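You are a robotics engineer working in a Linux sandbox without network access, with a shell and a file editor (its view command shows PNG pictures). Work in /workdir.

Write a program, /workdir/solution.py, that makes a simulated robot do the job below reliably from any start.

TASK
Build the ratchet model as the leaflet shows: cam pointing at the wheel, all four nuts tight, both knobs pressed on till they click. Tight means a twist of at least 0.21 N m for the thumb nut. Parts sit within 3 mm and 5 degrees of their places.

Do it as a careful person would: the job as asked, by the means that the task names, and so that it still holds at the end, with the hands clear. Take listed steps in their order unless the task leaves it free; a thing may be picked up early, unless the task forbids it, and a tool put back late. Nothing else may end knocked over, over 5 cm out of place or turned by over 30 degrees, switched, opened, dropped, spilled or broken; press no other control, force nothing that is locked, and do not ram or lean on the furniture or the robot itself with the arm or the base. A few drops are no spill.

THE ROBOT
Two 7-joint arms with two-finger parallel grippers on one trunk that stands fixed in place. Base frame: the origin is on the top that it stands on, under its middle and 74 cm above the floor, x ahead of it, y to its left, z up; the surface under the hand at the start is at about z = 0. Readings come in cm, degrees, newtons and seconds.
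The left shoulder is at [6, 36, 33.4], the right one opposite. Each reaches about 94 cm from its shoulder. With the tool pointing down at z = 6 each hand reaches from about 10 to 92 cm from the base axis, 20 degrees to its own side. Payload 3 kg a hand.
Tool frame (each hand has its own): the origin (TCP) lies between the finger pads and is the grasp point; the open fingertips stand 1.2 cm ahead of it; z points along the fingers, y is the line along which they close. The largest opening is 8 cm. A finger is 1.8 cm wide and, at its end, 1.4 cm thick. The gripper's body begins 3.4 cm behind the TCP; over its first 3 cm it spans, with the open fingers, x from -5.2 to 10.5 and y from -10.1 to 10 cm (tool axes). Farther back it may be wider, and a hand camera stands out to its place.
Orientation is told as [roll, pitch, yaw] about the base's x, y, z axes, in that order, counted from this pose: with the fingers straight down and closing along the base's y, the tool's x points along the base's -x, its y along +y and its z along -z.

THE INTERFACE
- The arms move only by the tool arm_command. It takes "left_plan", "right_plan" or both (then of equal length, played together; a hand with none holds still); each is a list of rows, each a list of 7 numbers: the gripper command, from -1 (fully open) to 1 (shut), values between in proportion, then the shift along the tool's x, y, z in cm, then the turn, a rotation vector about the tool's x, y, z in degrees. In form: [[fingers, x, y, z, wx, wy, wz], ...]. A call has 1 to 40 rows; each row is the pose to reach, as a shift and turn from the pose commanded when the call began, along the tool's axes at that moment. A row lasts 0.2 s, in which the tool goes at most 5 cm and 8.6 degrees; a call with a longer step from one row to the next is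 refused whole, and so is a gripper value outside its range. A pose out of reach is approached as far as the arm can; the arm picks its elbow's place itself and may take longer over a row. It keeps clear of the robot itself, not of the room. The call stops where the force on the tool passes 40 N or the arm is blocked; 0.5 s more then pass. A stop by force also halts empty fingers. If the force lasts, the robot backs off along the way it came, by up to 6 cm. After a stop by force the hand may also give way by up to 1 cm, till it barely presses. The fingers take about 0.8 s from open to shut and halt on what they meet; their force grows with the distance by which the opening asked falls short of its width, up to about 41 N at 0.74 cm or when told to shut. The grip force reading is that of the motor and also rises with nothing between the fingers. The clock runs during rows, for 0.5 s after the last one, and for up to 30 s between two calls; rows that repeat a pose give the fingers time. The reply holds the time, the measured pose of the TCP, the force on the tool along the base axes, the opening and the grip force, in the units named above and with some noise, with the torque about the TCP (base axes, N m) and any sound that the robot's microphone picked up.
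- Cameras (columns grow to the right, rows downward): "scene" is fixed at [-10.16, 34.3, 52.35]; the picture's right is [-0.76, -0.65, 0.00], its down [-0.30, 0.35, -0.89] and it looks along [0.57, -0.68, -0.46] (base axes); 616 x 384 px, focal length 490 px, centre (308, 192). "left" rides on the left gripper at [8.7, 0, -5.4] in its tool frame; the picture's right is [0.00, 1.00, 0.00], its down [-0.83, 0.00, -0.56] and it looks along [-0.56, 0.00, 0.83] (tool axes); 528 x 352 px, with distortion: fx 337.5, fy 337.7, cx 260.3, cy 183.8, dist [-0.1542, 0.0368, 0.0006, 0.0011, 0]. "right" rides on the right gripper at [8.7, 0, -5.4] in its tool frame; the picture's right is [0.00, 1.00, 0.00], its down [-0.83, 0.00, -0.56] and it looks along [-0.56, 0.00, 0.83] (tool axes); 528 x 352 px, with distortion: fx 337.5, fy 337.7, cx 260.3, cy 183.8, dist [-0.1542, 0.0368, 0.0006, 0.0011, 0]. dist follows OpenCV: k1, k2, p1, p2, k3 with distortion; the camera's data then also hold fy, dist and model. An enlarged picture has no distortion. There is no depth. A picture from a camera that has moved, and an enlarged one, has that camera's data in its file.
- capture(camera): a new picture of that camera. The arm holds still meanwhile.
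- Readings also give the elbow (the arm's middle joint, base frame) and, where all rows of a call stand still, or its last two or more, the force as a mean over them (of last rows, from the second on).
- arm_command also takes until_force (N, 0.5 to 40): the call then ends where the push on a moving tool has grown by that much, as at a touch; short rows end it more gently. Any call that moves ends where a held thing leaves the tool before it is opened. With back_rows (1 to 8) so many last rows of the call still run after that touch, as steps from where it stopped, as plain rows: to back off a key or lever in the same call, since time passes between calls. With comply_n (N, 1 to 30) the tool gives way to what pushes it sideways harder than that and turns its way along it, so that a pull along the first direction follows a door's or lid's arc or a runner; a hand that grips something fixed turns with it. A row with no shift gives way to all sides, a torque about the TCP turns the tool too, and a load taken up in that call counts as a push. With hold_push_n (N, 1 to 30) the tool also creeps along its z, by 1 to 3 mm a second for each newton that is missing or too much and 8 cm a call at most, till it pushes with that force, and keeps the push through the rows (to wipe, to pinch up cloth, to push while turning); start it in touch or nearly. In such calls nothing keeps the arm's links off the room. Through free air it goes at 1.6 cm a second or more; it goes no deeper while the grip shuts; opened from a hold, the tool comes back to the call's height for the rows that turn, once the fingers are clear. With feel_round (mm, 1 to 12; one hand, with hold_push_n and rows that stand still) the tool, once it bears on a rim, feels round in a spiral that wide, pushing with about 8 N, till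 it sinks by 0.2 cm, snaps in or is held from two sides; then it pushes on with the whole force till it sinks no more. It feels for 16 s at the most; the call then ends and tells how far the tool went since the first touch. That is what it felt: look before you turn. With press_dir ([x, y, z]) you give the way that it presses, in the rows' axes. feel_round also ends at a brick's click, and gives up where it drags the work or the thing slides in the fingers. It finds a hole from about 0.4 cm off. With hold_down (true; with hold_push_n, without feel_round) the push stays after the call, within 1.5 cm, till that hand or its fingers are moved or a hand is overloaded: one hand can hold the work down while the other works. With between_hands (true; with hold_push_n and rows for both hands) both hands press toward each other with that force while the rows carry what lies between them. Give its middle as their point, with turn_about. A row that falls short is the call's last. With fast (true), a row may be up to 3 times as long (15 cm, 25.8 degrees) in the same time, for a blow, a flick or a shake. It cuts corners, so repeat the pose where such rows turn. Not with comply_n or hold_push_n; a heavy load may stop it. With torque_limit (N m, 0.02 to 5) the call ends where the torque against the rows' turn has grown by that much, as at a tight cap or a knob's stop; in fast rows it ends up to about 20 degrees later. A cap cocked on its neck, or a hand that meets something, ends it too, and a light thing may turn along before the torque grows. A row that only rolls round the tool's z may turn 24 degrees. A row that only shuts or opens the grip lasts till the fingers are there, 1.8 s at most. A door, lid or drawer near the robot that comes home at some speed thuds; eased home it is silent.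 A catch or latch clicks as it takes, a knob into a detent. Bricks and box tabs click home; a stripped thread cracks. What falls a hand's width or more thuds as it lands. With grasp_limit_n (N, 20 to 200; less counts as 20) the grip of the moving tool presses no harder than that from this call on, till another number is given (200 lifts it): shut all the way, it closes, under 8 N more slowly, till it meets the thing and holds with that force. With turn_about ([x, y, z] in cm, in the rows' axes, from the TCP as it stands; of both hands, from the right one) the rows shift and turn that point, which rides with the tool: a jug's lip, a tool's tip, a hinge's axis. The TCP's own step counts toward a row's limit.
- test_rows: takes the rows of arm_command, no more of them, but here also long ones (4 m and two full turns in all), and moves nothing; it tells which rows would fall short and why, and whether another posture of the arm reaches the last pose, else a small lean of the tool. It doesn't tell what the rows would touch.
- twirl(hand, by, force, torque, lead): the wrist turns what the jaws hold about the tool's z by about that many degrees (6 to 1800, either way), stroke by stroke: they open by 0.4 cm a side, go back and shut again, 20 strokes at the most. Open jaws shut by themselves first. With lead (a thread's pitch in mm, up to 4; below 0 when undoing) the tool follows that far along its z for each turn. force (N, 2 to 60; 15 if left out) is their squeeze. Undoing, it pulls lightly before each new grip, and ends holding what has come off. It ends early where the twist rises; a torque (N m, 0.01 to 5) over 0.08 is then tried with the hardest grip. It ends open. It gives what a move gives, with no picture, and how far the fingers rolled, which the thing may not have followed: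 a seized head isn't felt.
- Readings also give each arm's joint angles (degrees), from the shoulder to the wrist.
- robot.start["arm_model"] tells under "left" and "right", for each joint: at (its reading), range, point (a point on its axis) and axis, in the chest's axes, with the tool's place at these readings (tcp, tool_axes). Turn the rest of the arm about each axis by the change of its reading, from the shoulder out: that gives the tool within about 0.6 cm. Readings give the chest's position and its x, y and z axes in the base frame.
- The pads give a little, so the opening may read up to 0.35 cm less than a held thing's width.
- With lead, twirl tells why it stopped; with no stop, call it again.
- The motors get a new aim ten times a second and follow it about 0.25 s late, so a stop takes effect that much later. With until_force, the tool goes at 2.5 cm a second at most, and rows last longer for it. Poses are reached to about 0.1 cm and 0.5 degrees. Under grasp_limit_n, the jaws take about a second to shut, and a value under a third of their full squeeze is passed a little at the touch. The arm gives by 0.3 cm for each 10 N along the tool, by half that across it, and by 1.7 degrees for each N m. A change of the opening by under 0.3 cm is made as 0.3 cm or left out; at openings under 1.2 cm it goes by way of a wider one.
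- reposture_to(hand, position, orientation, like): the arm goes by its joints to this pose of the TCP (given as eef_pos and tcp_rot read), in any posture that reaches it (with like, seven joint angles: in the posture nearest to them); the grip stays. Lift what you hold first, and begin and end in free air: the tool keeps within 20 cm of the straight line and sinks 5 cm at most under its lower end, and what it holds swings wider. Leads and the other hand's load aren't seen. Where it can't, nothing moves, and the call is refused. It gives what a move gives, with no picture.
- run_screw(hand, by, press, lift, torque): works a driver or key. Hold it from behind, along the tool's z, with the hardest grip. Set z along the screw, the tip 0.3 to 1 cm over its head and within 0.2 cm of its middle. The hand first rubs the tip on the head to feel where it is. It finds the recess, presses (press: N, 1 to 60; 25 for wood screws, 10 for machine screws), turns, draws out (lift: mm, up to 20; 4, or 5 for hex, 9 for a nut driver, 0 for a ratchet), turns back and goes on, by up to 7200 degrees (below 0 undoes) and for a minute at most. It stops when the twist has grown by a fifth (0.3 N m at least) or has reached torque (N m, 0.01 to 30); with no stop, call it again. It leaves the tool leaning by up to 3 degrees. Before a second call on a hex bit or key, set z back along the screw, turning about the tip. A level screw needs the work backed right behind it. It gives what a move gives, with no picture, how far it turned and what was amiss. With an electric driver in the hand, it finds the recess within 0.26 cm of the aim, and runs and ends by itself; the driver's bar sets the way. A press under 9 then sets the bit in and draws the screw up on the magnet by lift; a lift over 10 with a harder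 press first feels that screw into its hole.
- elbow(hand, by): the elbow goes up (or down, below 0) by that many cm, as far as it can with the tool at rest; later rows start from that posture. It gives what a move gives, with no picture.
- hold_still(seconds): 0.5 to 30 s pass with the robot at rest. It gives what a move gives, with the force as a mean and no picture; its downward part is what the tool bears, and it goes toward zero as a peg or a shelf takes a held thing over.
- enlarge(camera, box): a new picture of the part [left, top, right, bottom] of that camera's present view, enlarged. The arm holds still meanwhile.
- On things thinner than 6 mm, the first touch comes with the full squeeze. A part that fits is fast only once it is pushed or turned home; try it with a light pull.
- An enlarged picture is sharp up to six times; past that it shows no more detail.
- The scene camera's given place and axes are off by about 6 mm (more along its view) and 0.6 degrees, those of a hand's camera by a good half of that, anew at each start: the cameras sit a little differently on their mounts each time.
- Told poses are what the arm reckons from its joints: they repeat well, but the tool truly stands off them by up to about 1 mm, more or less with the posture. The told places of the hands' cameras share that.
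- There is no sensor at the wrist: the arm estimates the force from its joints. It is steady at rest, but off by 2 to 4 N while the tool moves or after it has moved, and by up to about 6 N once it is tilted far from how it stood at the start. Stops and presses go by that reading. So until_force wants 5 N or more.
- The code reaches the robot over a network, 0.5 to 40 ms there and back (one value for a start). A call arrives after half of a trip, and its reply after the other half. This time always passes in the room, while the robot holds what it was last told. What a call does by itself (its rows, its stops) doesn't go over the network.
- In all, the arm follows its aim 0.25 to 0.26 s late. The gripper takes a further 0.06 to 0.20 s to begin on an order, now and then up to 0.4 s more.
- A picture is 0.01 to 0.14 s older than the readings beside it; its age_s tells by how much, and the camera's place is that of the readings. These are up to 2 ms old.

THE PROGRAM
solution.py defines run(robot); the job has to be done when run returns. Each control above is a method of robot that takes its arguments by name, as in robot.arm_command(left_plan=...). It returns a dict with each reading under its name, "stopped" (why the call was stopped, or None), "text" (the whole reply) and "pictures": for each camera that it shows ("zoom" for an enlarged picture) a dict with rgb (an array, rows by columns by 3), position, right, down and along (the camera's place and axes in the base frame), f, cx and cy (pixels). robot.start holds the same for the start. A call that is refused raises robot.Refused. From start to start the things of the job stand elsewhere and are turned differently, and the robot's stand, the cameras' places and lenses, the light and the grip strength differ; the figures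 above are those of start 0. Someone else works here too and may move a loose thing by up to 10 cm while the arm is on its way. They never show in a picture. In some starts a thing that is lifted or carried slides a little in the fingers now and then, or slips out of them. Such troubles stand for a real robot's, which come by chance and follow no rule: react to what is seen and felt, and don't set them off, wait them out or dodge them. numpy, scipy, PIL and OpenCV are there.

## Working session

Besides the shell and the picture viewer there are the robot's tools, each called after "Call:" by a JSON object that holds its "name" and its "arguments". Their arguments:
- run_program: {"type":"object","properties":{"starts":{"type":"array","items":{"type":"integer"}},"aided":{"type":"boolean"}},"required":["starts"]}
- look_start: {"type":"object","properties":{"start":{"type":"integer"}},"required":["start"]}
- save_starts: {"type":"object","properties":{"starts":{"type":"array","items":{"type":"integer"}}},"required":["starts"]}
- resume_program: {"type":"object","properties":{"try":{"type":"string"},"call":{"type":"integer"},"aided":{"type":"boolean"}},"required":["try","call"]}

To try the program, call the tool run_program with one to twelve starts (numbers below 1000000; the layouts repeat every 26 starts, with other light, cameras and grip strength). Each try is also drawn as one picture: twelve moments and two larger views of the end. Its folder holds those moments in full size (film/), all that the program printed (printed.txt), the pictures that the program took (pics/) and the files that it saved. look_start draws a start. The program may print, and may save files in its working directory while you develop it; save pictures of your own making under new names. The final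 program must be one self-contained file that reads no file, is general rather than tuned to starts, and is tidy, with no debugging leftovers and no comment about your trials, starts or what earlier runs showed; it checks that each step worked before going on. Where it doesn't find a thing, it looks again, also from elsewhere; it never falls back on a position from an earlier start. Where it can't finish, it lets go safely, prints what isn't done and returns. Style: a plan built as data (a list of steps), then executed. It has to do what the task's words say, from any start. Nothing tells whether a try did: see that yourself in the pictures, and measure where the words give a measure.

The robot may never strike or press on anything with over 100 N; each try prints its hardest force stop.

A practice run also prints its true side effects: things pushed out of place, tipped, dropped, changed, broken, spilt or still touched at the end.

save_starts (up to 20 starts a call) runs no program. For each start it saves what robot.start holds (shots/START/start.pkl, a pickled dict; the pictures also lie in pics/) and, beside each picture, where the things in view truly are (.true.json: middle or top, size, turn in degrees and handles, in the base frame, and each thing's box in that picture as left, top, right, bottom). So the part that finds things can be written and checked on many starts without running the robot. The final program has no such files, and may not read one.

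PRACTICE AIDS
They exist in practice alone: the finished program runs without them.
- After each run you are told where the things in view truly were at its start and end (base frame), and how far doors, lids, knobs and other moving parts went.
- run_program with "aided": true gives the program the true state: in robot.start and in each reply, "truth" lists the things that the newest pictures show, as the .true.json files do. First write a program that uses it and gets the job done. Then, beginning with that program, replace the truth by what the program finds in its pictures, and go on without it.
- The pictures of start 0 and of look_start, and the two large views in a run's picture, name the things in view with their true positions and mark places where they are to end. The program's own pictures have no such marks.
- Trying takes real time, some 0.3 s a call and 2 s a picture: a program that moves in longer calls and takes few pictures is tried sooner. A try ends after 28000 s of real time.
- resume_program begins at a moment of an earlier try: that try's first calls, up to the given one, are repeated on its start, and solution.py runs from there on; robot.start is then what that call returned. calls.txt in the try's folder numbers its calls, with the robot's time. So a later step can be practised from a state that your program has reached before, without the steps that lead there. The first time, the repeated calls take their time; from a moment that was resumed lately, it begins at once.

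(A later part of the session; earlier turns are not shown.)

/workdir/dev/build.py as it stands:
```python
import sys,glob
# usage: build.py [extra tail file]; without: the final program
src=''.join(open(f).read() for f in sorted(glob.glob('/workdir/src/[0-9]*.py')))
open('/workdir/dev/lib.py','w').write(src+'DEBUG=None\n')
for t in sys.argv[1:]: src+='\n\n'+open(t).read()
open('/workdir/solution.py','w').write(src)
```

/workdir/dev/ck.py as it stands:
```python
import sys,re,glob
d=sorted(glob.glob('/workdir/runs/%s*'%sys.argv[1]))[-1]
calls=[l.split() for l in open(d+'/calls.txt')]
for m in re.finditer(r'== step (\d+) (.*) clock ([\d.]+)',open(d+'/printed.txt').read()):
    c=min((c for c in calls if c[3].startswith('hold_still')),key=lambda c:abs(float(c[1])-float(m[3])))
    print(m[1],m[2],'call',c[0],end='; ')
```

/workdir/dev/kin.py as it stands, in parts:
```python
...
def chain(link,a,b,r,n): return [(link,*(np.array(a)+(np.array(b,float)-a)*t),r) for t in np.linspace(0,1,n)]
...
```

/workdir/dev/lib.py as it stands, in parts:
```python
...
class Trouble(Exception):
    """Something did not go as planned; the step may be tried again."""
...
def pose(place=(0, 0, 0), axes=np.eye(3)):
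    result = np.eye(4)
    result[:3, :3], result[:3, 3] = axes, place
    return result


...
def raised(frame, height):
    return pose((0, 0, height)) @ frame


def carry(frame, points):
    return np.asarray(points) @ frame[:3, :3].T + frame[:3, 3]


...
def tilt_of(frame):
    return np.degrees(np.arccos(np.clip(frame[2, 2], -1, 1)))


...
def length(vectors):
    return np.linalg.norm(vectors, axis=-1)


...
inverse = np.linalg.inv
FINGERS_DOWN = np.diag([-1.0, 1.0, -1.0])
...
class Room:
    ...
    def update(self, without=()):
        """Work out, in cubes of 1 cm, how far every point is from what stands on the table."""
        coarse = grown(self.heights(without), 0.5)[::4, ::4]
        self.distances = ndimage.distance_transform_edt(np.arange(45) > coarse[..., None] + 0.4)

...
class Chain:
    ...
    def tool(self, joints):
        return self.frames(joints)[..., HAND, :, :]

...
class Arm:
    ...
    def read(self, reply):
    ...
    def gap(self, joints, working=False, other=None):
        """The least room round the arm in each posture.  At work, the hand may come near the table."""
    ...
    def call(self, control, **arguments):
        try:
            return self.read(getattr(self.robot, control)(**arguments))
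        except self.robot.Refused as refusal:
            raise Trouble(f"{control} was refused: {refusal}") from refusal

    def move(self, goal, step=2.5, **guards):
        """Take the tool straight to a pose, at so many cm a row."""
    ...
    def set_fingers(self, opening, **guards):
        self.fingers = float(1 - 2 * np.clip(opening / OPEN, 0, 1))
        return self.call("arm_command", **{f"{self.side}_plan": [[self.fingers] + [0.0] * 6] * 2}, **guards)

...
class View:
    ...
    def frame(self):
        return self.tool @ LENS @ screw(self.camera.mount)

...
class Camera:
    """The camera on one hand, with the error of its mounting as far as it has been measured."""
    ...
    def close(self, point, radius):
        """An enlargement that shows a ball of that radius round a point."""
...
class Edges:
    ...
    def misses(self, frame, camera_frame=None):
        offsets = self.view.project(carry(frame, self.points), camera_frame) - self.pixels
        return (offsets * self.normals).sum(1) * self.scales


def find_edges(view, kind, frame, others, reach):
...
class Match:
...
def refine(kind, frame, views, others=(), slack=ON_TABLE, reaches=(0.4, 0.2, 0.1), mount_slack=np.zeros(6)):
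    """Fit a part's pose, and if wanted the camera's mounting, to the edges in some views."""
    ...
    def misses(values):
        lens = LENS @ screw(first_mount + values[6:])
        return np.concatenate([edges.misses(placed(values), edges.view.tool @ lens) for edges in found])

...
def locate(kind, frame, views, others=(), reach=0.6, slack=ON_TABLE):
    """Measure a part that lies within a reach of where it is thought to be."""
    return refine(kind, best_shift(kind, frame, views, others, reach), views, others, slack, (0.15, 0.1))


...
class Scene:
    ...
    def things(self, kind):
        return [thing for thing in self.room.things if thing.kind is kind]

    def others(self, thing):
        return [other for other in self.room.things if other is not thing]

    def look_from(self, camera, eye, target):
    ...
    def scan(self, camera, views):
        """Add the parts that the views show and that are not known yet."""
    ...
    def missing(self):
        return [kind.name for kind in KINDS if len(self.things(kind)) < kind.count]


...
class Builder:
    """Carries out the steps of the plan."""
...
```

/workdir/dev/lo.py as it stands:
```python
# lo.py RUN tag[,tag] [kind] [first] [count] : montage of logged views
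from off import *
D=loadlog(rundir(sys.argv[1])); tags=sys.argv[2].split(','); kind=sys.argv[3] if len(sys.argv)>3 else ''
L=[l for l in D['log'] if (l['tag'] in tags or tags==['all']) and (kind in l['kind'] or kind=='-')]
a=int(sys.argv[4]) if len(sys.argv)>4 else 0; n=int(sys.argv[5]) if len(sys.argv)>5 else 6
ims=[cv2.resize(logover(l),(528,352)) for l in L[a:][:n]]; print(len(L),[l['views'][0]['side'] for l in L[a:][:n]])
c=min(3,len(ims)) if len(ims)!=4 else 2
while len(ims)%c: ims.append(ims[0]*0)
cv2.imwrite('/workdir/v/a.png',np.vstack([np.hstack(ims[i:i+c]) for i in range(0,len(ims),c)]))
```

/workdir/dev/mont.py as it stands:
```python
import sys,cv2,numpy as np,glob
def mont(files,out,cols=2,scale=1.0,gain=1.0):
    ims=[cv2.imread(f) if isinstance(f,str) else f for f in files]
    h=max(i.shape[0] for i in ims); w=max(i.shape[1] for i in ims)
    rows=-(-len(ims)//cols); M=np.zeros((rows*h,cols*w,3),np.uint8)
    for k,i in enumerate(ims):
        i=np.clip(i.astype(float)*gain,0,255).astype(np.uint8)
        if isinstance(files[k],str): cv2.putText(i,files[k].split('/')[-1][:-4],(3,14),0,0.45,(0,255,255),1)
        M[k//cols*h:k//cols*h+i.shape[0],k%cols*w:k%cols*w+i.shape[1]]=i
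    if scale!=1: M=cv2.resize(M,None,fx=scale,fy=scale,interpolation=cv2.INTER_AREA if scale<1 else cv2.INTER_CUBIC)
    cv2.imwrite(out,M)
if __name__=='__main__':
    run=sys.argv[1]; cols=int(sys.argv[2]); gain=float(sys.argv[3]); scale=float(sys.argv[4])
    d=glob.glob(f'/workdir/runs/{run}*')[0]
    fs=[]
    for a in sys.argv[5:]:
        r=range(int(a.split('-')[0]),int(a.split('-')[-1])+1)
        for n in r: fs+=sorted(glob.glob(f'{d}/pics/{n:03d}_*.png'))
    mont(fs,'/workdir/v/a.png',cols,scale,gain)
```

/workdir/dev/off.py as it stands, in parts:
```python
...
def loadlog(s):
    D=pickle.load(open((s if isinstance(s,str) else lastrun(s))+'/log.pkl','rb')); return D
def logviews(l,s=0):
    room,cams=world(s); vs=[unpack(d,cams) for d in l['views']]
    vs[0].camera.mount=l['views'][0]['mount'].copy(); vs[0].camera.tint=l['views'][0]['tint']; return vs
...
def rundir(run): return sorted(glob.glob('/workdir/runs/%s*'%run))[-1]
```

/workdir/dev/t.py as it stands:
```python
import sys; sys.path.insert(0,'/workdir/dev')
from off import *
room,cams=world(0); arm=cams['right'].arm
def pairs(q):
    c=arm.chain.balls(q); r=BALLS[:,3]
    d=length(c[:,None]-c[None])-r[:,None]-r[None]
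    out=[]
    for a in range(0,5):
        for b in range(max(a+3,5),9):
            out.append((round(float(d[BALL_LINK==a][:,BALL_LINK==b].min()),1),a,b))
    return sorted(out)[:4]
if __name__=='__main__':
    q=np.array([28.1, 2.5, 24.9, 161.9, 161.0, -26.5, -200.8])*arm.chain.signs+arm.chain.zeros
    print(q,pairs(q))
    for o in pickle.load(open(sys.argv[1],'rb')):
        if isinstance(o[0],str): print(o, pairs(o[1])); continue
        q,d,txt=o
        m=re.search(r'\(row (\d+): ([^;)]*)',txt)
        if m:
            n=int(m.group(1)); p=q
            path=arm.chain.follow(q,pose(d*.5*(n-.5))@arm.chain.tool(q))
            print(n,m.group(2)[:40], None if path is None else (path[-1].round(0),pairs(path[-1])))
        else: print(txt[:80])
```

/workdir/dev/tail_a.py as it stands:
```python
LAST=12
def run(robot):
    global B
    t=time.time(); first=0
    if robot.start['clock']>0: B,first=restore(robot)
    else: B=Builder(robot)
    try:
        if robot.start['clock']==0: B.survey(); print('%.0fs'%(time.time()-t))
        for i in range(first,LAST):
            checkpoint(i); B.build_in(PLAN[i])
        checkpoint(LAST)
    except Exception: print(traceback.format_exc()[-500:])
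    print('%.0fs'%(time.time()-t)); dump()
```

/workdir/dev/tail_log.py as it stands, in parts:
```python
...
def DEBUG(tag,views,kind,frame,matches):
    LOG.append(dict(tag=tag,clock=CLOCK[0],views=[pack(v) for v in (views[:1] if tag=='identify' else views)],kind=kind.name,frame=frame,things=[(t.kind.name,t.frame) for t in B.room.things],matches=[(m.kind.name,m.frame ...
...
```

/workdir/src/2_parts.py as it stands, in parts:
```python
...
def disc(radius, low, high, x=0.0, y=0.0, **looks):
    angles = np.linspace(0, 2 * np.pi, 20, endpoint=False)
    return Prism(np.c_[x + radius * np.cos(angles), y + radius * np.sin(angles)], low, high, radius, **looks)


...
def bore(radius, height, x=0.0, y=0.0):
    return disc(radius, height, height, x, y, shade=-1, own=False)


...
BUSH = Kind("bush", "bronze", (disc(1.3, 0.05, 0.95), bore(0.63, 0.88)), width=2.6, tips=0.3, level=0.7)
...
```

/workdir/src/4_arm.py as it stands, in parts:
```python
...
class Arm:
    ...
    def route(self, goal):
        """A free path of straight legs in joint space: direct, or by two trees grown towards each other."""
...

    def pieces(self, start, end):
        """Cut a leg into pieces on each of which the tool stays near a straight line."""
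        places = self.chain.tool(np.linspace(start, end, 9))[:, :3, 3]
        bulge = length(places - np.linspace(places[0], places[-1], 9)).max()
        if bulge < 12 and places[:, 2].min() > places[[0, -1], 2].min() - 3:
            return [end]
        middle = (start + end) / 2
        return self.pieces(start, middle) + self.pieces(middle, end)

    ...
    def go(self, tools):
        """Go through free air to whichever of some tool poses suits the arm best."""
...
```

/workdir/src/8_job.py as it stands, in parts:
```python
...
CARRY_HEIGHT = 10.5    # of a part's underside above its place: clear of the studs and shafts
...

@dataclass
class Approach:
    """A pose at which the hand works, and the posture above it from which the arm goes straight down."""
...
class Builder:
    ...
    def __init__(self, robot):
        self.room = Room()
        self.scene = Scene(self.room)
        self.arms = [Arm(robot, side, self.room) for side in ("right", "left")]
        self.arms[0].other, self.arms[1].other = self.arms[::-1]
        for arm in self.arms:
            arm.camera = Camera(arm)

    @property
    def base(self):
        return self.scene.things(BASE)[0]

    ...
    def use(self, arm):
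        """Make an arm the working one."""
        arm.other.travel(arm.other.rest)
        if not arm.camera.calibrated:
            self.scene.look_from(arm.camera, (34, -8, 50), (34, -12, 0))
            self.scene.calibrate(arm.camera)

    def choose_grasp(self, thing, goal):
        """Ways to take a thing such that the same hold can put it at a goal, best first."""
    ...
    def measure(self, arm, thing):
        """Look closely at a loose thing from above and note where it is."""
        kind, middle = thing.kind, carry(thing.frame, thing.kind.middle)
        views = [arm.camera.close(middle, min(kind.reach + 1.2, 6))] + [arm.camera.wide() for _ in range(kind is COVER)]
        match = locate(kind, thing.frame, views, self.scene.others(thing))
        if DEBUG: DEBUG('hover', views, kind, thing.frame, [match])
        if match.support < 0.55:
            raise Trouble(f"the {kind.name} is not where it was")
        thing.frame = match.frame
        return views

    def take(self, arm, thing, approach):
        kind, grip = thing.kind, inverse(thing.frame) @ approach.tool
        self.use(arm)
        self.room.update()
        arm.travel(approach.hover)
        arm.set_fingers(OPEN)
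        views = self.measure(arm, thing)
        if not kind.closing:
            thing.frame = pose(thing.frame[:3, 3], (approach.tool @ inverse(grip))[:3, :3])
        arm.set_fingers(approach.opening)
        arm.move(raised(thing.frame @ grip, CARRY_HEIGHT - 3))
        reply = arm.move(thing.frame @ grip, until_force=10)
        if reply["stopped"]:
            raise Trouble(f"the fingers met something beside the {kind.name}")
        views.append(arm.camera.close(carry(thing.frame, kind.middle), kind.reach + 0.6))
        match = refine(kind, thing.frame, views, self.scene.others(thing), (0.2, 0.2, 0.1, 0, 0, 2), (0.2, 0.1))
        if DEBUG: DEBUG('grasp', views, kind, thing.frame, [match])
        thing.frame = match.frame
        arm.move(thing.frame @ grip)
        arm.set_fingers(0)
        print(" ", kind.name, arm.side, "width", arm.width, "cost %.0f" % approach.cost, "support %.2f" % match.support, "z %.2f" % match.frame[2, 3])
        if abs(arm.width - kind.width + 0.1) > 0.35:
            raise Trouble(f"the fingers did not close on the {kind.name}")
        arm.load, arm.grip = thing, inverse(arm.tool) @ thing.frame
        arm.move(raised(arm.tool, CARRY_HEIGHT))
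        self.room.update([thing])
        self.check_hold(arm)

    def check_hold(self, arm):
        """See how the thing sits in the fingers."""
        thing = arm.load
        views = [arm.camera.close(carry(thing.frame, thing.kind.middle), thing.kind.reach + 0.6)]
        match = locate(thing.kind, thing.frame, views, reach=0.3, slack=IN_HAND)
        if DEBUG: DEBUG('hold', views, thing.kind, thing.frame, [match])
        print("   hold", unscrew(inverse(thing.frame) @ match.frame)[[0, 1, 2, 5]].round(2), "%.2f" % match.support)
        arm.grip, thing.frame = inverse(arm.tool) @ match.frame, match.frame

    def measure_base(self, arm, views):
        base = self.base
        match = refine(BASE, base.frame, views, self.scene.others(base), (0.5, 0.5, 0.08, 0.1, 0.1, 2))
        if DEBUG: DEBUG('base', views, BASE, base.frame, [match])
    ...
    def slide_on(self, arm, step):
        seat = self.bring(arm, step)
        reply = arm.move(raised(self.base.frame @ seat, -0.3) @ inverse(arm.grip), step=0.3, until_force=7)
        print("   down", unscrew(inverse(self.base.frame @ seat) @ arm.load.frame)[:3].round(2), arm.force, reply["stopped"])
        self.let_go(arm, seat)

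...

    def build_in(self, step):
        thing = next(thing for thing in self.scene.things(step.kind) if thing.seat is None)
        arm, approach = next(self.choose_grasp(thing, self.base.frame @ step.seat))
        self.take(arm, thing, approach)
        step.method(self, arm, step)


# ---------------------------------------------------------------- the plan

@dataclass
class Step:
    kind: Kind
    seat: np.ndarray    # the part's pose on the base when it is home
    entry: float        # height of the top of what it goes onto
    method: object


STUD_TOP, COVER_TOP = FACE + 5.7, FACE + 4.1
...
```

```bash
cd /workdir; cat > dev/t2.py <<'E'
from off import *
from dataclasses import replace
L=loadlog(rundir('019'))['log']; vs=logviews(L[1]); cam=vs[0].camera; cam.mount=np.array([0.05,-0.05,0.15,-0.1,-0.33,0.19])
fr=L[1]['frame']
for v in vs:
    m=locate(BUSH,fr,[v],slack=(1,1,1,0,0,1)); print(m.frame[:3,3],m.support)
    m=locate(BUSH,fr,[v],slack=(1,1,.001,0,0,1)); print(m.frame[:3,3],m.support)
for s in (1,.99,.98,.97,.96):
    k=replace(BUSH,prisms=(disc(1.3*s,.05,.95),bore(.63*s,.88)))
    m=locate(k,fr,vs,slack=(1,1,1,0,0,1)); print(s,m.frame[:3,3],m.support,[np.median(np.abs(find_edges(v,k,m.frame,[],.1).misses(m.frame))).round(3) for v in vs], [locate(k,m.frame,[v],slack=(1,1,1,0,0,1)).frame[:3,3] for v in vs])
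print(vs[0].focal,vs[1].focal,vs[0].middle,vs[1].middle,vs[1].size)
E
cd dev; python3 t2.py; ls ../runs/019_start7/pics | tail; cat ../runs/019_start7/pics/*zoom.json | tail -40 | tr -d '\n '
```

```text
[ 19.9  -26.08  -0.08] 0.9754098360655737
[ 19.95 -26.07  -0.  ] 0.9754098360655737
[ 19.95 -26.     0.05] 0.8842975206611571
[ 19.81 -26.04  -0.  ] 0.9504132231404959
1 [ 19.97 -26.01   0.06] 0.8106995884773662 [np.float64(0.026), np.float64(0.014)] [array([ 19.9 , -26.08,  -0.08]), array([ 19.95, -26.  ,   0.06])]
0.99 [ 20.01 -26.04   0.09] 0.9094650205761317 [np.float64(0.013), np.float64(0.032)] [array([ 19.99, -26.06,   0.06]), array([ 20.02, -25.98,   0.09])]
0.98 [ 20.01 -26.02   0.09] 0.9372384937238494 [np.float64(0.021), np.float64(0.025)] [array([ 20.08, -26.04,   0.19]), array([ 20.1 , -25.96,   0.12])]
0.97 [ 20.03 -26.01   0.11] 0.8619246861924686 [np.float64(0.025), np.float64(0.022)] [array([ 20.17, -26.01,   0.33]), array([ 20.16, -25.94,   0.16])]
0.96 [ 20.04 -26.01   0.12] 0.8076923076923077 [np.float64(0.029), np.float64(0.018)] [array([ 20.25, -25.99,   0.46]), array([ 20.22, -25.92,   0.19])]
1167.5 854.3 [264.9 459.6] [260.6 -94.8] [528 354]
118_zoom.json
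118_zoom.png
123_zoom.json
123_zoom.png
127_zoom.json
127_zoom.png
{"position":[29.58,-23.48,15.54],"right":[0.2911,-0.9567,-0.0009],"down":[-0.6634,-0.2026,0.7204],"along":[-0.6893,-0.2092,-0.6936],"f":1167.5,"cx":265.4,"cy":460.1,"age_s":0.023}{"position":[29.08,-23.4,5.04],"right":[0.2846,-0.9587,-0.0008],"down":[-0.663,-0.1974,0.7222],"along":[-0.6925,-0.205,-0.6916],"f":854.3,"cx":261.1,"cy":-94.3,"age_s":0.038}{"position":[29.34,-23.35,15.66],"right":[0.2888,-0.9574,0.0012],"down":[-0.6645,-0.1994,0.7202],"along":[-0.6893,-0.2087,-0.6938],"f":859.6,"cx":272.3,"cy":-97.6,"age_s":0.029}
```

```bash
cd /workdir; python3 dev/build.py dev/tail_log.py dev/tail_a.py
```

```text
(no output)
```

Call:
{"name": "run_program", "arguments": {"starts": [7]}}

```text
start 7: the program ran to its end; ended at 94 s after 114 calls; force stops 0; side effects: rm bush is still touched; picture: runs/021_start7/film.png
truly, at the start (base frame, cm): ratchet model base middle [30.5, -10.0, 3.7], turned -91.0 degrees; wide bronze bush middle [20.0, -26.0, 0.5], turned 1.0 degrees; toothed ratchet wheel middle [18.9, 9.6, 2.5], turned -116.0 degrees; green model pawl middle [32.1, -34.5, 1.1], turned -17.0 degrees; red model pawl middle [49.4, -37.2, 1.1], turned -95.0 degrees; yellow selector cam middle [27.6, 26.4, 2.9], turned -44.0 degrees; black spring block middle [17.6, -3.6, 1.1], turned -136.0 degrees; black spring block middle [11.6, -15.3, 1.1], turned 71.0 degrees; cover spacer middle [39.8, -40.1, 1.9], turned -46.0 degrees; cover spacer middle [42.2, -20.1, 1.9], turned -131.0 degrees; cover spacer middle [43.3, -9.1, 1.9], turned -157.0 degrees; cover spacer middle [26.8, -25.6, 1.9], turned -16.0 degrees; clear model cover middle [43.0, 14.5, 1.2], turned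 -94.0 degrees; thumb nut middle [43.9, -30.0, 0.8], turned -27.0 degrees; thumb nut middle [24.8, -34.6, 0.8], turned -146.0 degrees; thumb nut middle [36.3, -27.6, 0.8], turned 66.0 degrees
truly, at the end (base frame, cm): ratchet model base middle [30.5, -10.0, 3.7], turned -91.0 degrees; wide bronze bush middle [21.8, -18.8, 11.4], turned 13.0 degrees; toothed ratchet wheel middle [18.9, 9.6, 2.5], turned -116.0 degrees; red model pawl middle [49.4, -37.2, 1.1], turned -95.0 degrees; yellow selector cam middle [27.6, 26.4, 2.9], turned -44.0 degrees; black spring block middle [17.6, -3.6, 1.1], turned -136.0 degrees; black spring block middle [11.6, -15.3, 1.1], turned 71.0 degrees; cover spacer middle [42.2, -20.1, 1.9], turned -131.0 degrees; cover spacer middle [43.3, -9.1, 1.9], turned -157.0 degrees; cover spacer middle [26.8, -25.6, 1.9], turned -16.0 degrees; clear model cover middle [43.0, 14.5, 1.2], turned -94.0 degrees; thumb nut middle [24.8, -34.6, 0.8], turned -146.0 degrees; thumb nut middle [33.1, -45.5, 0.8], turned 2.0 degrees; big purple knob middle [43.9, -3.2, 1.6], turned -62.0 degrees; small yellow knob middle [48.9, -23.8, 1.1], turned -65.0 degrees; model leaflet middle [62.4, -12.0, 13.3], turned -90.0 degrees
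missing [] [-0.04 -0.01  0.09 -0.02 -0.14 -0.08]
45s
== step 0 bush clock 71.8
  bush right width 2.48 cost 29 support 0.85 z 0.13
   hold [-0.04 -0.02 -0.02 -0.03] 0.74
py", line 507, in travel
    reply = self.call("reposture_to", hand=self.side, position=tool[:3, 3].tolist(),
                      orientation=angles.tolist(), like=like.tolist())
  File "solution.py", line 1380, in _c
    try: r=_call(self,control,**a); ok=True; return r
           ~~~~~^^^^^^^^^^^^^^^^^^
  File "solution.py", line 530, in call
    raise Trouble(f"{control} was refused: {refusal}") from refusal
<run_path>.Trouble: reposture_to was refused: it found no way there; nothing moved

53s
```

```bash
cd /workdir; cat > dev/ref.py <<'E'
from t import *
room.walls=[(np.array([0,1.]),-95.),(np.array([-1.,0]),-90.)]; room.fixtures[:]=0; room.update()
for f in sorted(glob.glob('/workdir/runs/%s*/ref.pkl'%sys.argv[1])):
  R=pickle.load(open(f,'rb'))
  for side,q0,q1,q2,oq,ok in R:
    a=cams[side].arm; P=np.linspace(q0,q1,13); T=a.chain.tool(P)[:,:3,3]
    if not ok or np.abs(q2-q1).max()>8:
        print(f[14:17],side,'OK' if ok else 'REFUSED',q0.round(0),q1.round(0),(q2-q1).round(0) if ok else '')
        if not ok: print('    gaps',a.gap(P,other=oq).round(1),'z',T[[0,6,12],2].round(0),'bulge %.1f'%length(T-np.linspace(T[0],T[-1],13)).max(),pairs(q1)[:2])
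  print(len(R))
E
cd dev; python3 ref.py 02
```

```text
30
021 right OK [  40.   -9.    4. -164.    2.  155.  -48.] [  40.    5.   -3. -169.  -32.  208.  -43.] [-8. -0.  8. -0.  2. -1. -1.]
021 right REFUSED [  96.    4.  -68. -157. -150.  207.   16.] [  44.    2.    8. -152.  -12.  143. -161.] 
    gaps [5.  6.1 5.3 5.2 5.6 6.7 7.5 8.1 8.7 9.2 9.3 8.7 8. ] z [13. 13. 12.] bulge 11.2 [(10.8, 2, 5), (22.9, 1, 5)]
23
```

```bash
cd /workdir; tail -3 runs/021_start7/calls.txt | tr '\n' ';'; cat > dev/tail_p.py <<'E'
def run(robot):
    robot.start['pictures']={s:dict(rgb=np.zeros((352,528,3))) for s in ('left','right')}
    B=Builder(robot); arm=B.arms[0]; q0=arm.joints.copy(); q1=np.array([44.,2,8,-152,-12,143,-161]); print(q0)
    def rep(j):
        tool = arm.chain.tool(j); angles = Rotation.from_matrix(tool[:3, :3] @ FINGERS_DOWN).as_euler("xyz", degrees=True); like = (j - arm.chain.zeros) * arm.chain.signs
        try: arm.call("reposture_to", hand='right', position=tool[:3, 3].tolist(),orientation=angles.tolist(), like=like.tolist()); return True
        except Trouble as e: return False
    for name,q in [('same',q1),('q7 -155',q1+[0,0,0,0,0,0,6]),('q7 -140',q1+[0,0,0,0,0,0,21]),('q7 -60',q1+[0,0,0,0,0,0,100]),('q7 16',q1+[0,0,0,0,0,0,177]),('3/4',q0*.25+q1*.75),('half',(q0+q1)/2)]:
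        ok=rep(q); print(name,ok,(arm.joints-q).round(0) if ok else '')
        if ok:
            ok2=rep(q1); print('   then target',ok2,(arm.joints-q1).round(0))
            for s in (.66,.33,0): 
                if not rep(q0+(q1-q0)*s): print('   back refused',s)
E
python3 dev/build.py dev/tail_log.py dev/tail_p.py
```

```text
111 92.1 s arm_command;112 92.2 s enlarge;113 93.6 s reposture_to;
```

Call:
{"name": "resume_program", "arguments": {"try": "021_start7", "call": 113}}

```text
start 7: the program ran to its end; ended at 94 s after 7 calls; force stops 0; side effects: rm bush is still touched; picture: runs/022_start7/film.png
truly, at the start (base frame, cm): ratchet model base middle [30.5, -10.0, 3.7], turned -91.0 degrees; wide bronze bush middle [20.0, -26.0, 0.5], turned 1.0 degrees; toothed ratchet wheel middle [18.9, 9.6, 2.5], turned -116.0 degrees; green model pawl middle [32.1, -34.5, 1.1], turned -17.0 degrees; red model pawl middle [49.4, -37.2, 1.1], turned -95.0 degrees; yellow selector cam middle [27.6, 26.4, 2.9], turned -44.0 degrees; black spring block middle [17.6, -3.6, 1.1], turned -136.0 degrees; black spring block middle [11.6, -15.3, 1.1], turned 71.0 degrees; cover spacer middle [39.8, -40.1, 1.9], turned -46.0 degrees; cover spacer middle [42.2, -20.1, 1.9], turned -131.0 degrees; cover spacer middle [43.3, -9.1, 1.9], turned -157.0 degrees; cover spacer middle [26.8, -25.6, 1.9], turned -16.0 degrees; clear model cover middle [43.0, 14.5, 1.2], turned -94.0 degrees; thumb nut middle [43.9, -30.0, 0.8], turned -27.0 degrees; thumb nut middle [24.8, -34.6, 0.8], turned -146.0 degrees; thumb nut middle [36.3, -27.6, 0.8], turned 66.0 degrees
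truly, at the end (base frame, cm): ratchet model base middle [30.5, -10.0, 3.7], turned -91.0 degrees; wide bronze bush middle [21.8, -18.8, 11.4], turned 13.0 degrees; toothed ratchet wheel middle [18.9, 9.6, 2.5], turned -116.0 degrees; red model pawl middle [49.4, -37.2, 1.1], turned -95.0 degrees; yellow selector cam middle [27.6, 26.4, 2.9], turned -44.0 degrees; black spring block middle [17.6, -3.6, 1.1], turned -136.0 degrees; black spring block middle [11.6, -15.3, 1.1], turned 71.0 degrees; cover spacer middle [42.2, -20.1, 1.9], turned -131.0 degrees; cover spacer middle [43.3, -9.1, 1.9], turned -157.0 degrees; cover spacer middle [26.8, -25.6, 1.9], turned -16.0 degrees; clear model cover middle [43.0, 14.5, 1.2], turned -94.0 degrees; thumb nut middle [24.8, -34.6, 0.8], turned -146.0 degrees; thumb nut middle [33.1, -45.5, 0.8], turned 2.0 degrees; big purple knob middle [43.9, -3.2, 1.6], turned -62.0 degrees; small yellow knob middle [48.9, -23.8, 1.1], turned -65.0 degrees; model leaflet middle [62.4, -12.0, 13.3], turned -90.0 degrees
[  96.1    3.9  -67.9 -157.2 -149.9  207.3   16.2]
same False 
q7 -155 False 
q7 -140 False 
q7 -60 False 
q7 16 False 
3/4 False 
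half False
```

```bash
cd /workdir; python3 - <<'E'
p='dev/tail_p.py'; s=open(p).read()
i=s.index("    for name,q in")
s=s[:i]+'''    T=[('self',q0)]+[('j%d %+d'%(j+1,d),q0+d*np.eye(7)[j]) for j,d in ((0,-10),(1,-8),(2,10),(3,10),(4,20),(4,60),(5,-20),(6,-30))]+[('%.1f'%s,q0+(q1-q0)*s) for s in (.1,.2,.3,.4,.5,.6,.7,.8,.9,1)]
    for name,q in T:
        ok=rep(q); print(name,ok,(arm.joints-q).round(0) if ok else '', 'tilt %.0f'%(180-tilt_of(arm.chain.tool(q))), arm.chain.tool(q)[:3,3].round(0))
        if ok and name[0]=='j': rep(q0)
'''
open(p,'w').write(s)
E
python3 dev/build.py dev/tail_log.py dev/tail_p.py
```

```text
(no output)
```

Call:
{"name": "resume_program", "arguments": {"try": "021_start7", "call": 113}}

```text
start 7: the program ran to its end; ended at 126 s after 27 calls; force stops 0; side effects: rm bush is still touched; picture: runs/023_start7/film.png
truly, at the start (base frame, cm): ratchet model base middle [30.5, -10.0, 3.7], turned -91.0 degrees; wide bronze bush middle [20.0, -26.0, 0.5], turned 1.0 degrees; toothed ratchet wheel middle [18.9, 9.6, 2.5], turned -116.0 degrees; green model pawl middle [32.1, -34.5, 1.1], turned -17.0 degrees; red model pawl middle [49.4, -37.2, 1.1], turned -95.0 degrees; yellow selector cam middle [27.6, 26.4, 2.9], turned -44.0 degrees; black spring block middle [17.6, -3.6, 1.1], turned -136.0 degrees; black spring block middle [11.6, -15.3, 1.1], turned 71.0 degrees; cover spacer middle [39.8, -40.1, 1.9], turned -46.0 degrees; cover spacer middle [42.2, -20.1, 1.9], turned -131.0 degrees; cover spacer middle [43.3, -9.1, 1.9], turned -157.0 degrees; cover spacer middle [26.8, -25.6, 1.9], turned -16.0 degrees; clear model cover middle [43.0, 14.5, 1.2], turned -94.0 degrees; thumb nut middle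 [43.9, -30.0, 0.8], turned -27.0 degrees; thumb nut middle [24.8, -34.6, 0.8], turned -146.0 degrees; thumb nut middle [36.3, -27.6, 0.8], turned 66.0 degrees
truly, at the end (base frame, cm): ratchet model base middle [30.5, -10.0, 3.7], turned -91.0 degrees; wide bronze bush middle [30.5, -6.6, 10.6], turned 73.0 degrees; toothed ratchet wheel middle [18.9, 9.6, 2.5], turned -116.0 degrees; green model pawl middle [32.1, -34.5, 1.1], turned -17.0 degrees; red model pawl middle [49.4, -37.2, 1.1], turned -95.0 degrees; yellow selector cam middle [27.6, 26.4, 2.9], turned -44.0 degrees; black spring block middle [17.6, -3.6, 1.1], turned -136.0 degrees; black spring block middle [11.6, -15.3, 1.1], turned 71.0 degrees; cover spacer middle [42.2, -20.1, 1.9], turned -131.0 degrees; cover spacer middle [43.3, -9.1, 1.9], turned -157.0 degrees; clear model cover middle [43.0, 14.5, 1.2], turned -94.0 degrees; thumb nut middle [43.9, -30.0, 0.8], turned -27.0 degrees; thumb nut middle [24.8, -34.6, 0.8], turned -146.0 degrees; thumb nut middle [36.3, -27.6, 0.8], turned 66.0 degrees; thumb nut middle [33.1, -45.5, 0.8], turned 2.0 degrees; big purple knob middle [43.9, -3.2, 1.6], turned -62.0 degrees
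[  96.1    3.9  -67.9 -157.2 -149.9  207.3   16.2]
self True [ 0.  0.  0.  0.  0.  0. -0.] tilt 10 [ 22. -19.  13.]
j1 -10 True [ 3.  1. -4. -0.  2.  0. -2.] tilt 10 [ 25. -22.  13.]
j2 -8 True [-2.  0.  2.  0.  0.  0.  0.] tilt 17 [ 22. -16.  15.]
j3 +10 True [ 2.  0. -2. -0.  1.  0. -1.] tilt 11 [ 18. -17.  12.]
j4 +10 True [-5. -1.  5.  0. -1. -0.  1.] tilt 12 [ 29. -15.  16.]
j5 +20 True [-2.  0.  2.  0. -0.  0.  0.] tilt 17 [ 23. -13.  14.]
j5 +60 True [-4. -1.  5. -0. -0. -1.  0.] tilt 31 [30. -5. 18.]
j6 -20 True [ 0.  0. -1. -0.  3. -0. -3.] tilt 15 [ 29. -19.  10.]
j7 -30 True [-4. -0.  4.  0. -1.  0.  1.] tilt 10 [ 22. -19.  13.]
0.1 True [-0. -0.  0. -0.  0.  0. -1.] tilt 13 [ 24. -14.  12.]
0.2 True [ 1.  0. -1.  0.  0.  0. -1.] tilt 17 [ 26. -10.  12.]
0.3 True [-2. -0.  2. -0.  1. -0. -1.] tilt 20 [29. -7. 12.]
0.4 True [-2. -0.  2.  0. -1. -0.  1.] tilt 22 [31. -5. 13.]
0.5 True [ 4.  0. -4.  0. -1.  1.  1.] tilt 23 [34. -4. 13.]
0.6 True [  9.   0. -10.  -0.  -1.   1.   1.] tilt 22 [35. -4. 13.]
0.7 True [-1. -0.  0. -0. -1.  0.  1.] tilt 20 [35. -5. 13.]
0.8 True [ 5.  0. -5. -0.  0.  0. -0.] tilt 16 [35. -5. 13.]
0.9 True [ 10.   0. -10.   0.   0.  -0.   0.] tilt 13 [33. -6. 12.]
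1.0 True [ 15.   0. -15.   0.   1.   0.  -0.] tilt 12 [30. -6. 12.]
```

```bash
cd /workdir; python3 - <<'E'
p='dev/tail_p.py'; s=open(p).read()
i=s.index("    T=[('self'")
s=s[:i]+'''    for s in (.2,.3,.35,.4,.45,.5):
        q=q0+(q1-q0)*s; ok=rep(q); print('q0 to',s,ok)
        if ok:
            ok=rep(q0); print('  back',ok)
            if not ok:
                for k in (.66,.33,0): rep(q0+(q-q0)*k)
    for s in (.2,.4): rep(q0+(q1-q0)*s)
    print('.4 to 1',rep(q1)); 
    for s in (.6,.8,1): rep(q0+(q1-q0)*s)
    qa=np.array([30.,-20,0,-145,0,125,-150]); print(rep(qa))
    for d in ([0,0,0,0,0,0,280],[-40,0,0,0,0,0,0],[0,0,0,0,60,0,0],[0,0,0,0,0,60,0],[-40,0,40,0,20,0,200],[0,20,0,40,0,-20,100]):
        ok=rep(qa+d); print(d,ok,(arm.joints-qa-d).round(0) if ok else ''); 
        if ok: print('  back',rep(qa))
'''
open(p,'w').write(s)
E
python3 dev/build.py dev/tail_log.py dev/tail_p.py
```

```text
(no output)
```

Call:
{"name": "resume_program", "arguments": {"try": "021_start7", "call": 113}}

```text
start 7: the program ran to its end; ended at 150 s after 26 calls; force stops 0; side effects: rm bush is still touched; picture: runs/024_start7/film.png
truly, at the start (base frame, cm): ratchet model base middle [30.5, -10.0, 3.7], turned -91.0 degrees; wide bronze bush middle [20.0, -26.0, 0.5], turned 1.0 degrees; toothed ratchet wheel middle [18.9, 9.6, 2.5], turned -116.0 degrees; green model pawl middle [32.1, -34.5, 1.1], turned -17.0 degrees; red model pawl middle [49.4, -37.2, 1.1], turned -95.0 degrees; yellow selector cam middle [27.6, 26.4, 2.9], turned -44.0 degrees; black spring block middle [17.6, -3.6, 1.1], turned -136.0 degrees; black spring block middle [11.6, -15.3, 1.1], turned 71.0 degrees; cover spacer middle [39.8, -40.1, 1.9],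 turned -46.0 degrees; cover spacer middle [42.2, -20.1, 1.9], turned -131.0 degrees; cover spacer middle [43.3, -9.1, 1.9], turned -157.0 degrees; cover spacer middle [26.8, -25.6, 1.9], turned -16.0 degrees; clear model cover middle [43.0, 14.5, 1.2], turned -94.0 degrees; thumb nut middle [43.9, -30.0, 0.8], turned -27.0 degrees; thumb nut middle [24.8, -34.6, 0.8], turned -146.0 degrees; thumb nut middle [36.3, -27.6, 0.8], turned 66.0 degrees
truly, at the end (base frame, cm): ratchet model base middle [30.5, -10.0, 3.7], turned -91.0 degrees; wide bronze bush middle [42.4, -15.0, 28.7], turned 30.0 degrees; toothed ratchet wheel middle [18.9, 9.6, 2.5], turned -116.0 degrees; green model pawl middle [32.1, -34.5, 1.1], turned -17.0 degrees; red model pawl middle [49.4, -37.2, 1.1], turned -95.0 degrees; yellow selector cam middle [27.6, 26.4, 2.9], turned -44.0 degrees; black spring block middle [17.6, -3.6, 1.1], turned -136.0 degrees; black spring block middle [11.6, -15.3, 1.1], turned 71.0 degrees; cover spacer middle [39.8, -40.1, 1.9], turned -46.0 degrees; cover spacer middle [42.2, -20.1, 1.9], turned -131.0 degrees; cover spacer middle [43.3, -9.1, 1.9], turned -157.0 degrees; cover spacer middle [26.8, -25.6, 1.9], turned -16.0 degrees; clear model cover middle [43.0, 14.5, 1.2], turned -94.0 degrees; thumb nut middle [43.9, -30.0, 0.8], turned -27.0 degrees; thumb nut middle [24.8, -34.6, 0.8], turned -146.0 degrees; thumb nut middle [36.3, -27.6, 0.8], turned 66.0 degrees
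[  96.1    3.9  -67.9 -157.2 -149.9  207.3   16.2]
q0 to 0.2 True
  back True
q0 to 0.3 False
q0 to 0.35 False
q0 to 0.4 False
q0 to 0.45 False
q0 to 0.5 False
.4 to 1 False
True
[0, 0, 0, 0, 0, 0, 280] True [-2.  0.  2.  0.  1.  0. -1.]
  back True
[-40, 0, 0, 0, 0, 0, 0] True [-0.  0.  0.  0.  0. -0. -0.]
  back True
[0, 0, 0, 0, 60, 0, 0] True [ 0.  0. -0.  0. -0.  0.  0.]
  back True
[0, 0, 0, 0, 0, 60, 0] True [ 1.  0. -2.  0. -4. -0.  3.]
  back True
[-40, 0, 40, 0, 20, 0, 200] True [ 0.  0. -0.  0. -0.  0.  0.]
  back True
[0, 20, 0, 40, 0, -20, 100] True [-3.  0.  3.  0.  0.  0. -0.]
  back True
```

```bash
cd /workdir; python3 - <<'E'
p='src/4_arm.py'; s=open(p).read()
i=s.index("    def pieces("); j=s.index("    def go(")
s=s[:i]+'''    def swing(self, start, end):
        """Follow a leg, in pieces that the arm accepts and on which the tool stays near a straight line."""
        tools = self.chain.tool(np.linspace(start, end, 9))
        places = tools[:, :3, 3]
        if (length(places - np.linspace(places[0], places[-1], 9)).max() < 12
                and places[:, 2].min() > places[[0, -1], 2].min() - 3):
            angles = Rotation.from_matrix(tools[-1, :3, :3] @ FINGERS_DOWN).as_euler("xyz", degrees=True)
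            try:
                reply = self.call("reposture_to", hand=self.side, position=places[-1].tolist(), orientation=angles.tolist(),
                                  like=((end - self.chain.zeros) * self.chain.signs).tolist())
            except Trouble:
                if np.abs(end - start).max() < 10:
                    raise
            else:
                if reply["stopped"]:
                    raise Trouble(f"the {self.side} arm was stopped on its way")
                return
        self.swing(start, (start + end) / 2)
        self.swing((start + end) / 2, end)

    def travel(self, goal):
        """Go through free air to a posture."""
        if np.abs(goal - self.joints).max() > 1:
            for start, end in itertools.pairwise([self.joints] + self.route(goal)):
                self.swing(start, end)

'''+s[j:]
open(p,'w').write(s)
E
python3 dev/build.py dev/tail_log.py dev/tail_a.py; python3 dev/ck.py 021
```

```text
0 bush call 98; 
```

Call:
{"name": "resume_program", "arguments": {"try": "021_start7", "call": 98}}

```text
start 7: the program ran to its end; ended at 129 s after 49 calls; force stops 0; side effects: none; picture: runs/025_start7/film.png
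truly, at the start (base frame, cm): ratchet model base middle [30.5, -10.0, 3.7], turned -91.0 degrees; wide bronze bush middle [20.0, -26.0, 0.5], turned 1.0 degrees; toothed ratchet wheel middle [18.9, 9.6, 2.5], turned -116.0 degrees; green model pawl middle [32.1, -34.5, 1.1], turned -17.0 degrees; red model pawl middle [49.4, -37.2, 1.1], turned -95.0 degrees; yellow selector cam middle [27.6, 26.4, 2.9], turned -44.0 degrees; black spring block middle [17.6, -3.6, 1.1], turned -136.0 degrees; black spring block middle [11.6, -15.3, 1.1], turned 71.0 degrees; cover spacer middle [39.8, -40.1, 1.9], turned -46.0 degrees; cover spacer middle [42.2, -20.1, 1.9], turned -131.0 degrees; cover spacer middle [43.3, -9.1, 1.9], turned -157.0 degrees; cover spacer middle [26.8, -25.6, 1.9], turned -16.0 degrees; clear model cover middle [43.0, 14.5, 1.2], turned -94.0 degrees; thumb nut middle [43.9, -30.0, 0.8], turned -27.0 degrees; thumb nut middle [24.8, -34.6, 0.8], turned -146.0 degrees; thumb nut middle [36.3, -27.6, 0.8], turned 66.0 degrees
truly, at the end (base frame, cm): ratchet model base middle [30.5, -10.0, 3.7], turned -91.0 degrees; toothed ratchet wheel middle [24.6, 6.9, 2.5], turned -119.0 degrees; red model pawl middle [49.4, -37.2, 1.1], turned -95.0 degrees; yellow selector cam middle [27.6, 26.4, 2.9], turned -44.0 degrees; black spring block middle [17.6, -3.6, 1.1], turned -136.0 degrees; black spring block middle [11.6, -15.3, 1.1], turned 71.0 degrees; cover spacer middle [42.2, -20.1, 1.9], turned -131.0 degrees; cover spacer middle [43.3, -9.1, 1.9], turned -157.0 degrees; clear model cover middle [43.0, 14.5, 1.2], turned -94.0 degrees; big purple knob middle [43.9, -3.2, 1.6], turned -62.0 degrees; small yellow knob middle [48.9, -23.8, 1.1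], turned -65.0 degrees; display sign middle [35.0, 33.0, 6.0], turned 0.0 degrees; stepped display side middle [31.0, 40.0, 10.1], turned -90.0 degrees; slotted panel rest middle [35.0, 40.0, 1.3], turned -90.0 degrees; stepped display side middle [31.0, 47.0, 10.1], turned -90.0 degrees
== step 0 bush clock 72.9
  bush right width 2.48 cost 29 support 0.79 z 0.09
   hold [-0.03  0.02  0.   -0.04] 0.76
   hold [ 0.05  0.02  0.01 -0.18] 0.85
   base [-0.08 -0.01  0.01  0.01  0.01  0.02] 0.99 0.62
   hold [0.   0.   0.   0.13] 0.89
   base [ 0.01 -0.    0.01 -0.04  0.03  0.06] 0.96 0.80
   down [0.08 0.05 0.06] [-0.8  2.   3.5] stopped in row 13 (right hand): the force on the tool changed by as much as was asked; the commanded pose now lies on the row's line, as far along as the tool got
   base [-0.03  0.01  0.02  0.02  0.01 -0.1 ] 1.00 0.72
   placed [0.   0.03 0.09 7.32] 0.95
== step 1 wheel clock 117.3
  wheel right width 0.0 cost 5 support 0.48 z 0.05
Traceback (most recent call last):
  File "solution.py", line 1400, in run
    checkpoint(i); B.build_in(PLAN[i])
                   ~~~~~~~~~~^^^^^^^^^
  File "solution.py", line 1318, in build_in
    self.take(arm, thing, approach)
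    ~~~~~~~~~^^^^^^^^^^^^^^^^^^^^^^
  File "solution.py", line 1242, in take
    raise Trouble(f"the fingers did not close on the {kind.name}")
<run_path>.Trouble: the fingers did not close on the wheel

25s
```

```bash
cd /workdir/dev; python3 lo.py 025 all - 3 9; tail -14 ../runs/025_start7/calls.txt | tr '\n' ';'
```

```text
11 ['right', 'right', 'right', 'right', 'right', 'right', 'right', 'right']
130 114.5 s arm_command;131 116.1 s arm_command;132 116.1 s enlarge;133 116.2 s enlarge;134 117.3 s hold_still;135 119.2 s reposture_to;136 120.2 s arm_command;137 120.2 s enlarge;138 121.7 s arm_command;139 122.8 s arm_command;140 126.6 s arm_command;141 126.6 s enlarge;142 127.6 s arm_command;143 129.0 s arm_command;
```

View /workdir/v/a.png

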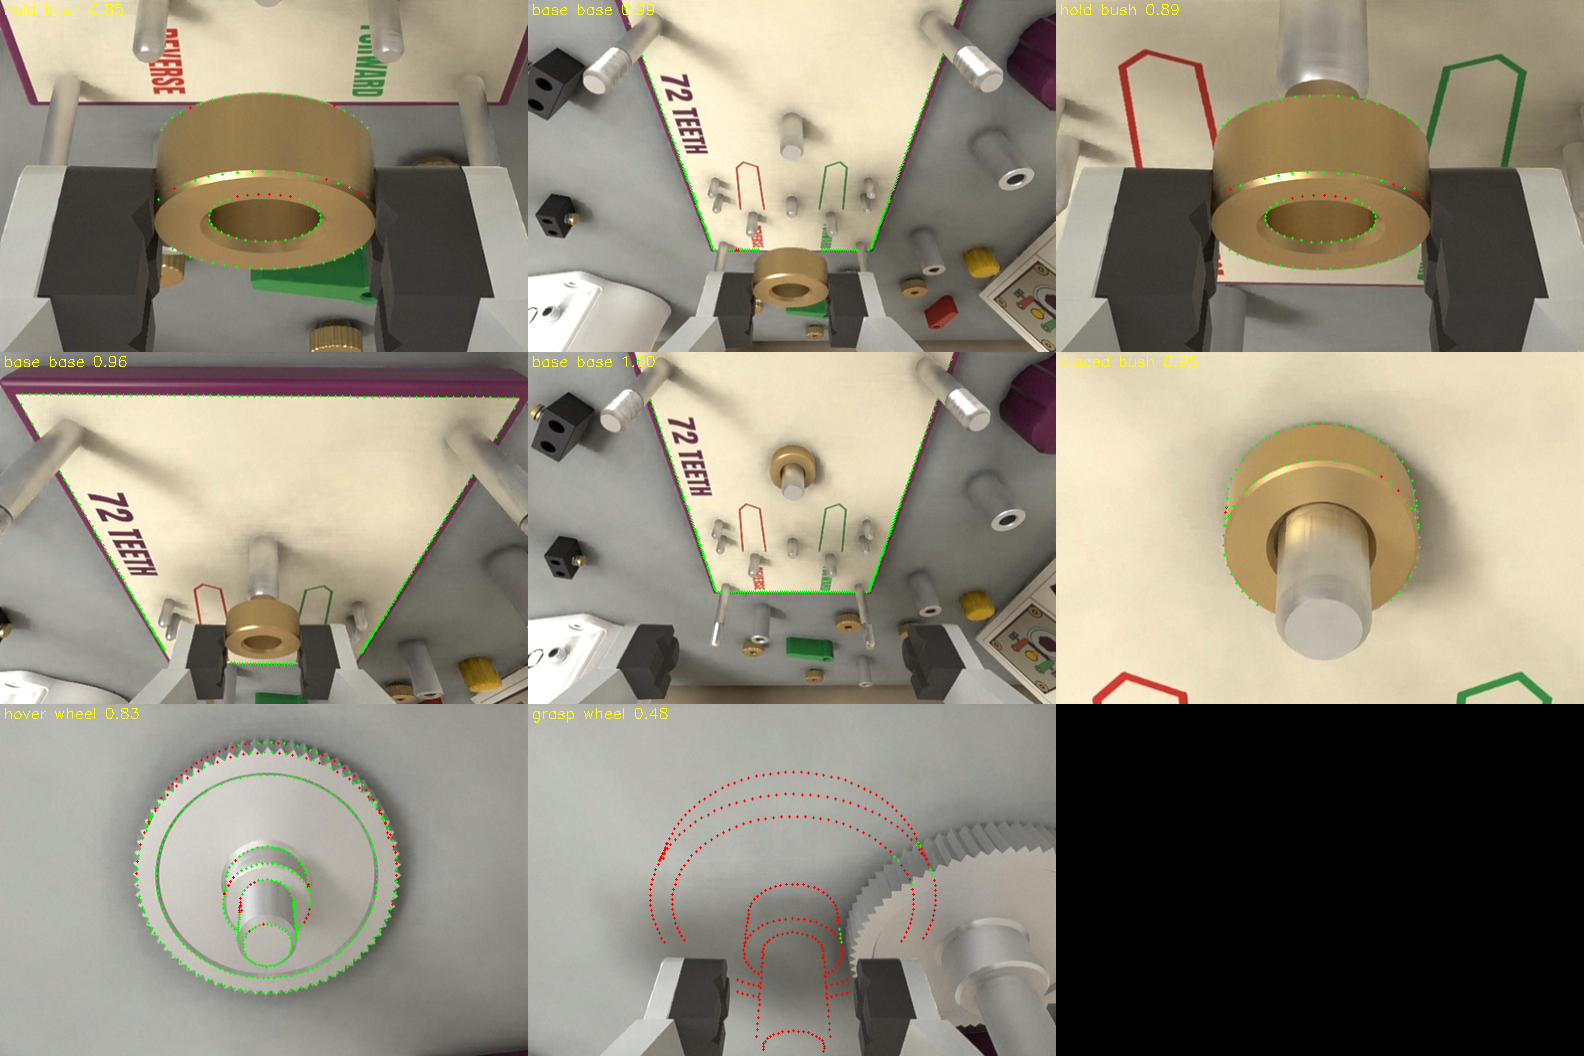

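```bash
cd /workdir; python3 - <<'E'
p='src/8_job.py'; s=open(p).read()
i=s.index("    def take("); j=s.index("    def check_hold(")
s=s[:i]+'''    def take(self, arm, thing, approach):
        kind, grip = thing.kind, inverse(thing.frame) @ approach.tool
        self.use(arm)
        self.room.update()
        arm.travel(approach.hover)
        arm.set_fingers(approach.opening)
        views = self.measure(arm, thing)
        if not kind.closing:
            thing.frame = pose(thing.frame[:3, 3], (approach.tool @ inverse(grip))[:3, :3])
        arm.move(raised(thing.frame @ grip, CARRY_HEIGHT - 3))
        if arm.move(thing.frame @ grip, until_force=8)["stopped"]:
            raise Missing(thing)
        views.append(arm.camera.close(carry(thing.frame, kind.middle), min(kind.reach + 0.6, 6)))
        near = locate(kind, thing.frame, views[-1:], self.scene.others(thing), 0.3)
        match = refine(kind, near.frame, views, self.scene.others(thing), (0.2, 0.2, 0.1, 0, 0, 2), (0.2, 0.1))
        if DEBUG: DEBUG('grasp', views, kind, thing.frame, [match])
        if near.support < 0.45:
            raise Missing(thing)
        thing.frame = match.frame
        arm.move(thing.frame @ grip)
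        arm.set_fingers(0)
        print(" ", arm.side, "width", arm.width, "cost %.0f" % approach.cost, "support %.2f %.2f" % (near.support, match.support), "z %.2f" % match.frame[2, 3])
        if abs(arm.width - kind.width + 0.1) > 0.35:
            raise Missing(thing)
        arm.load, arm.grip = thing, inverse(arm.tool) @ thing.frame
        arm.move(raised(arm.tool, CARRY_HEIGHT))
        self.room.update([thing])
        self.check_hold(arm)

    def look_for(self, thing):
        """Forget where a loose thing was and find it anew, first near that place."""
        arm, (x, y) = self.working, thing.frame[:2, 3]
        self.room.things.remove(thing)
        self.room.update()
        for eye in ((x, y, 36), (x + 8, y + 8, 44), (34, -20, 50)):
            try:
                self.scene.scan(arm.camera, self.scene.look_from(arm.camera, eye, (x, y, 0)))
            except Trouble:
                continue
            if not self.scene.missing():
                break
        self.room.update()

'''+s[j:]
s=s.replace("""            raise Trouble(f"the {kind.name} is not where it was")
        thing.frame""","""            raise Missing(thing)
        thing.frame""")
s=s.replace("""        arm.other.travel(arm.other.rest)
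""","""        arm.other.travel(arm.other.rest)
        self.working = arm
""")
i=s.index("    def build_in("); j=s.index("# ---------------------------------------------------------------- the plan")
s=s[:i]+'''    def build_in(self, step):
        for _ in range(3):
            try:
                thing = next(thing for thing in self.scene.things(step.kind) if thing.seat is None)
                arm, approach = next(self.choose_grasp(thing, self.base.frame @ step.seat))
                self.take(arm, thing, approach)
                return step.method(self, arm, step)
            except Missing as missing:
                print("  missing", missing.thing.kind.name)
                arm.load = None
                arm.set_fingers(approach.opening)
                arm.move(pose((*arm.tool[:2, 3], 13), arm.tool[:3, :3]))
                self.look_for(missing.thing)
        raise Trouble("gave up")


'''+s[j:]
s=s.replace('''@dataclass
class Approach:''','''class Missing(Trouble):
    """A thing is not where it was thought to be."""

    def __init__(self, thing):
        super().__init__(f"the {thing.kind.name} is not where it was")
        self.thing = thing


@dataclass
class Approach:''')
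s=s.replace('arm.force, reply["stopped"])','arm.force, bool(reply["stopped"]))')
s=s.replace("        for arm in self.arms:\n            arm.camera = Camera(arm)\n","        for arm in self.arms:\n            arm.camera = Camera(arm)\n        self.working = self.arms[0]\n")
open(p,'w').write(s)
E
python3 dev/build.py dev/tail_log.py dev/tail_a.py; python3 dev/ck.py 025
```

```text
0 bush call 99; 1 wheel call 134; 
```

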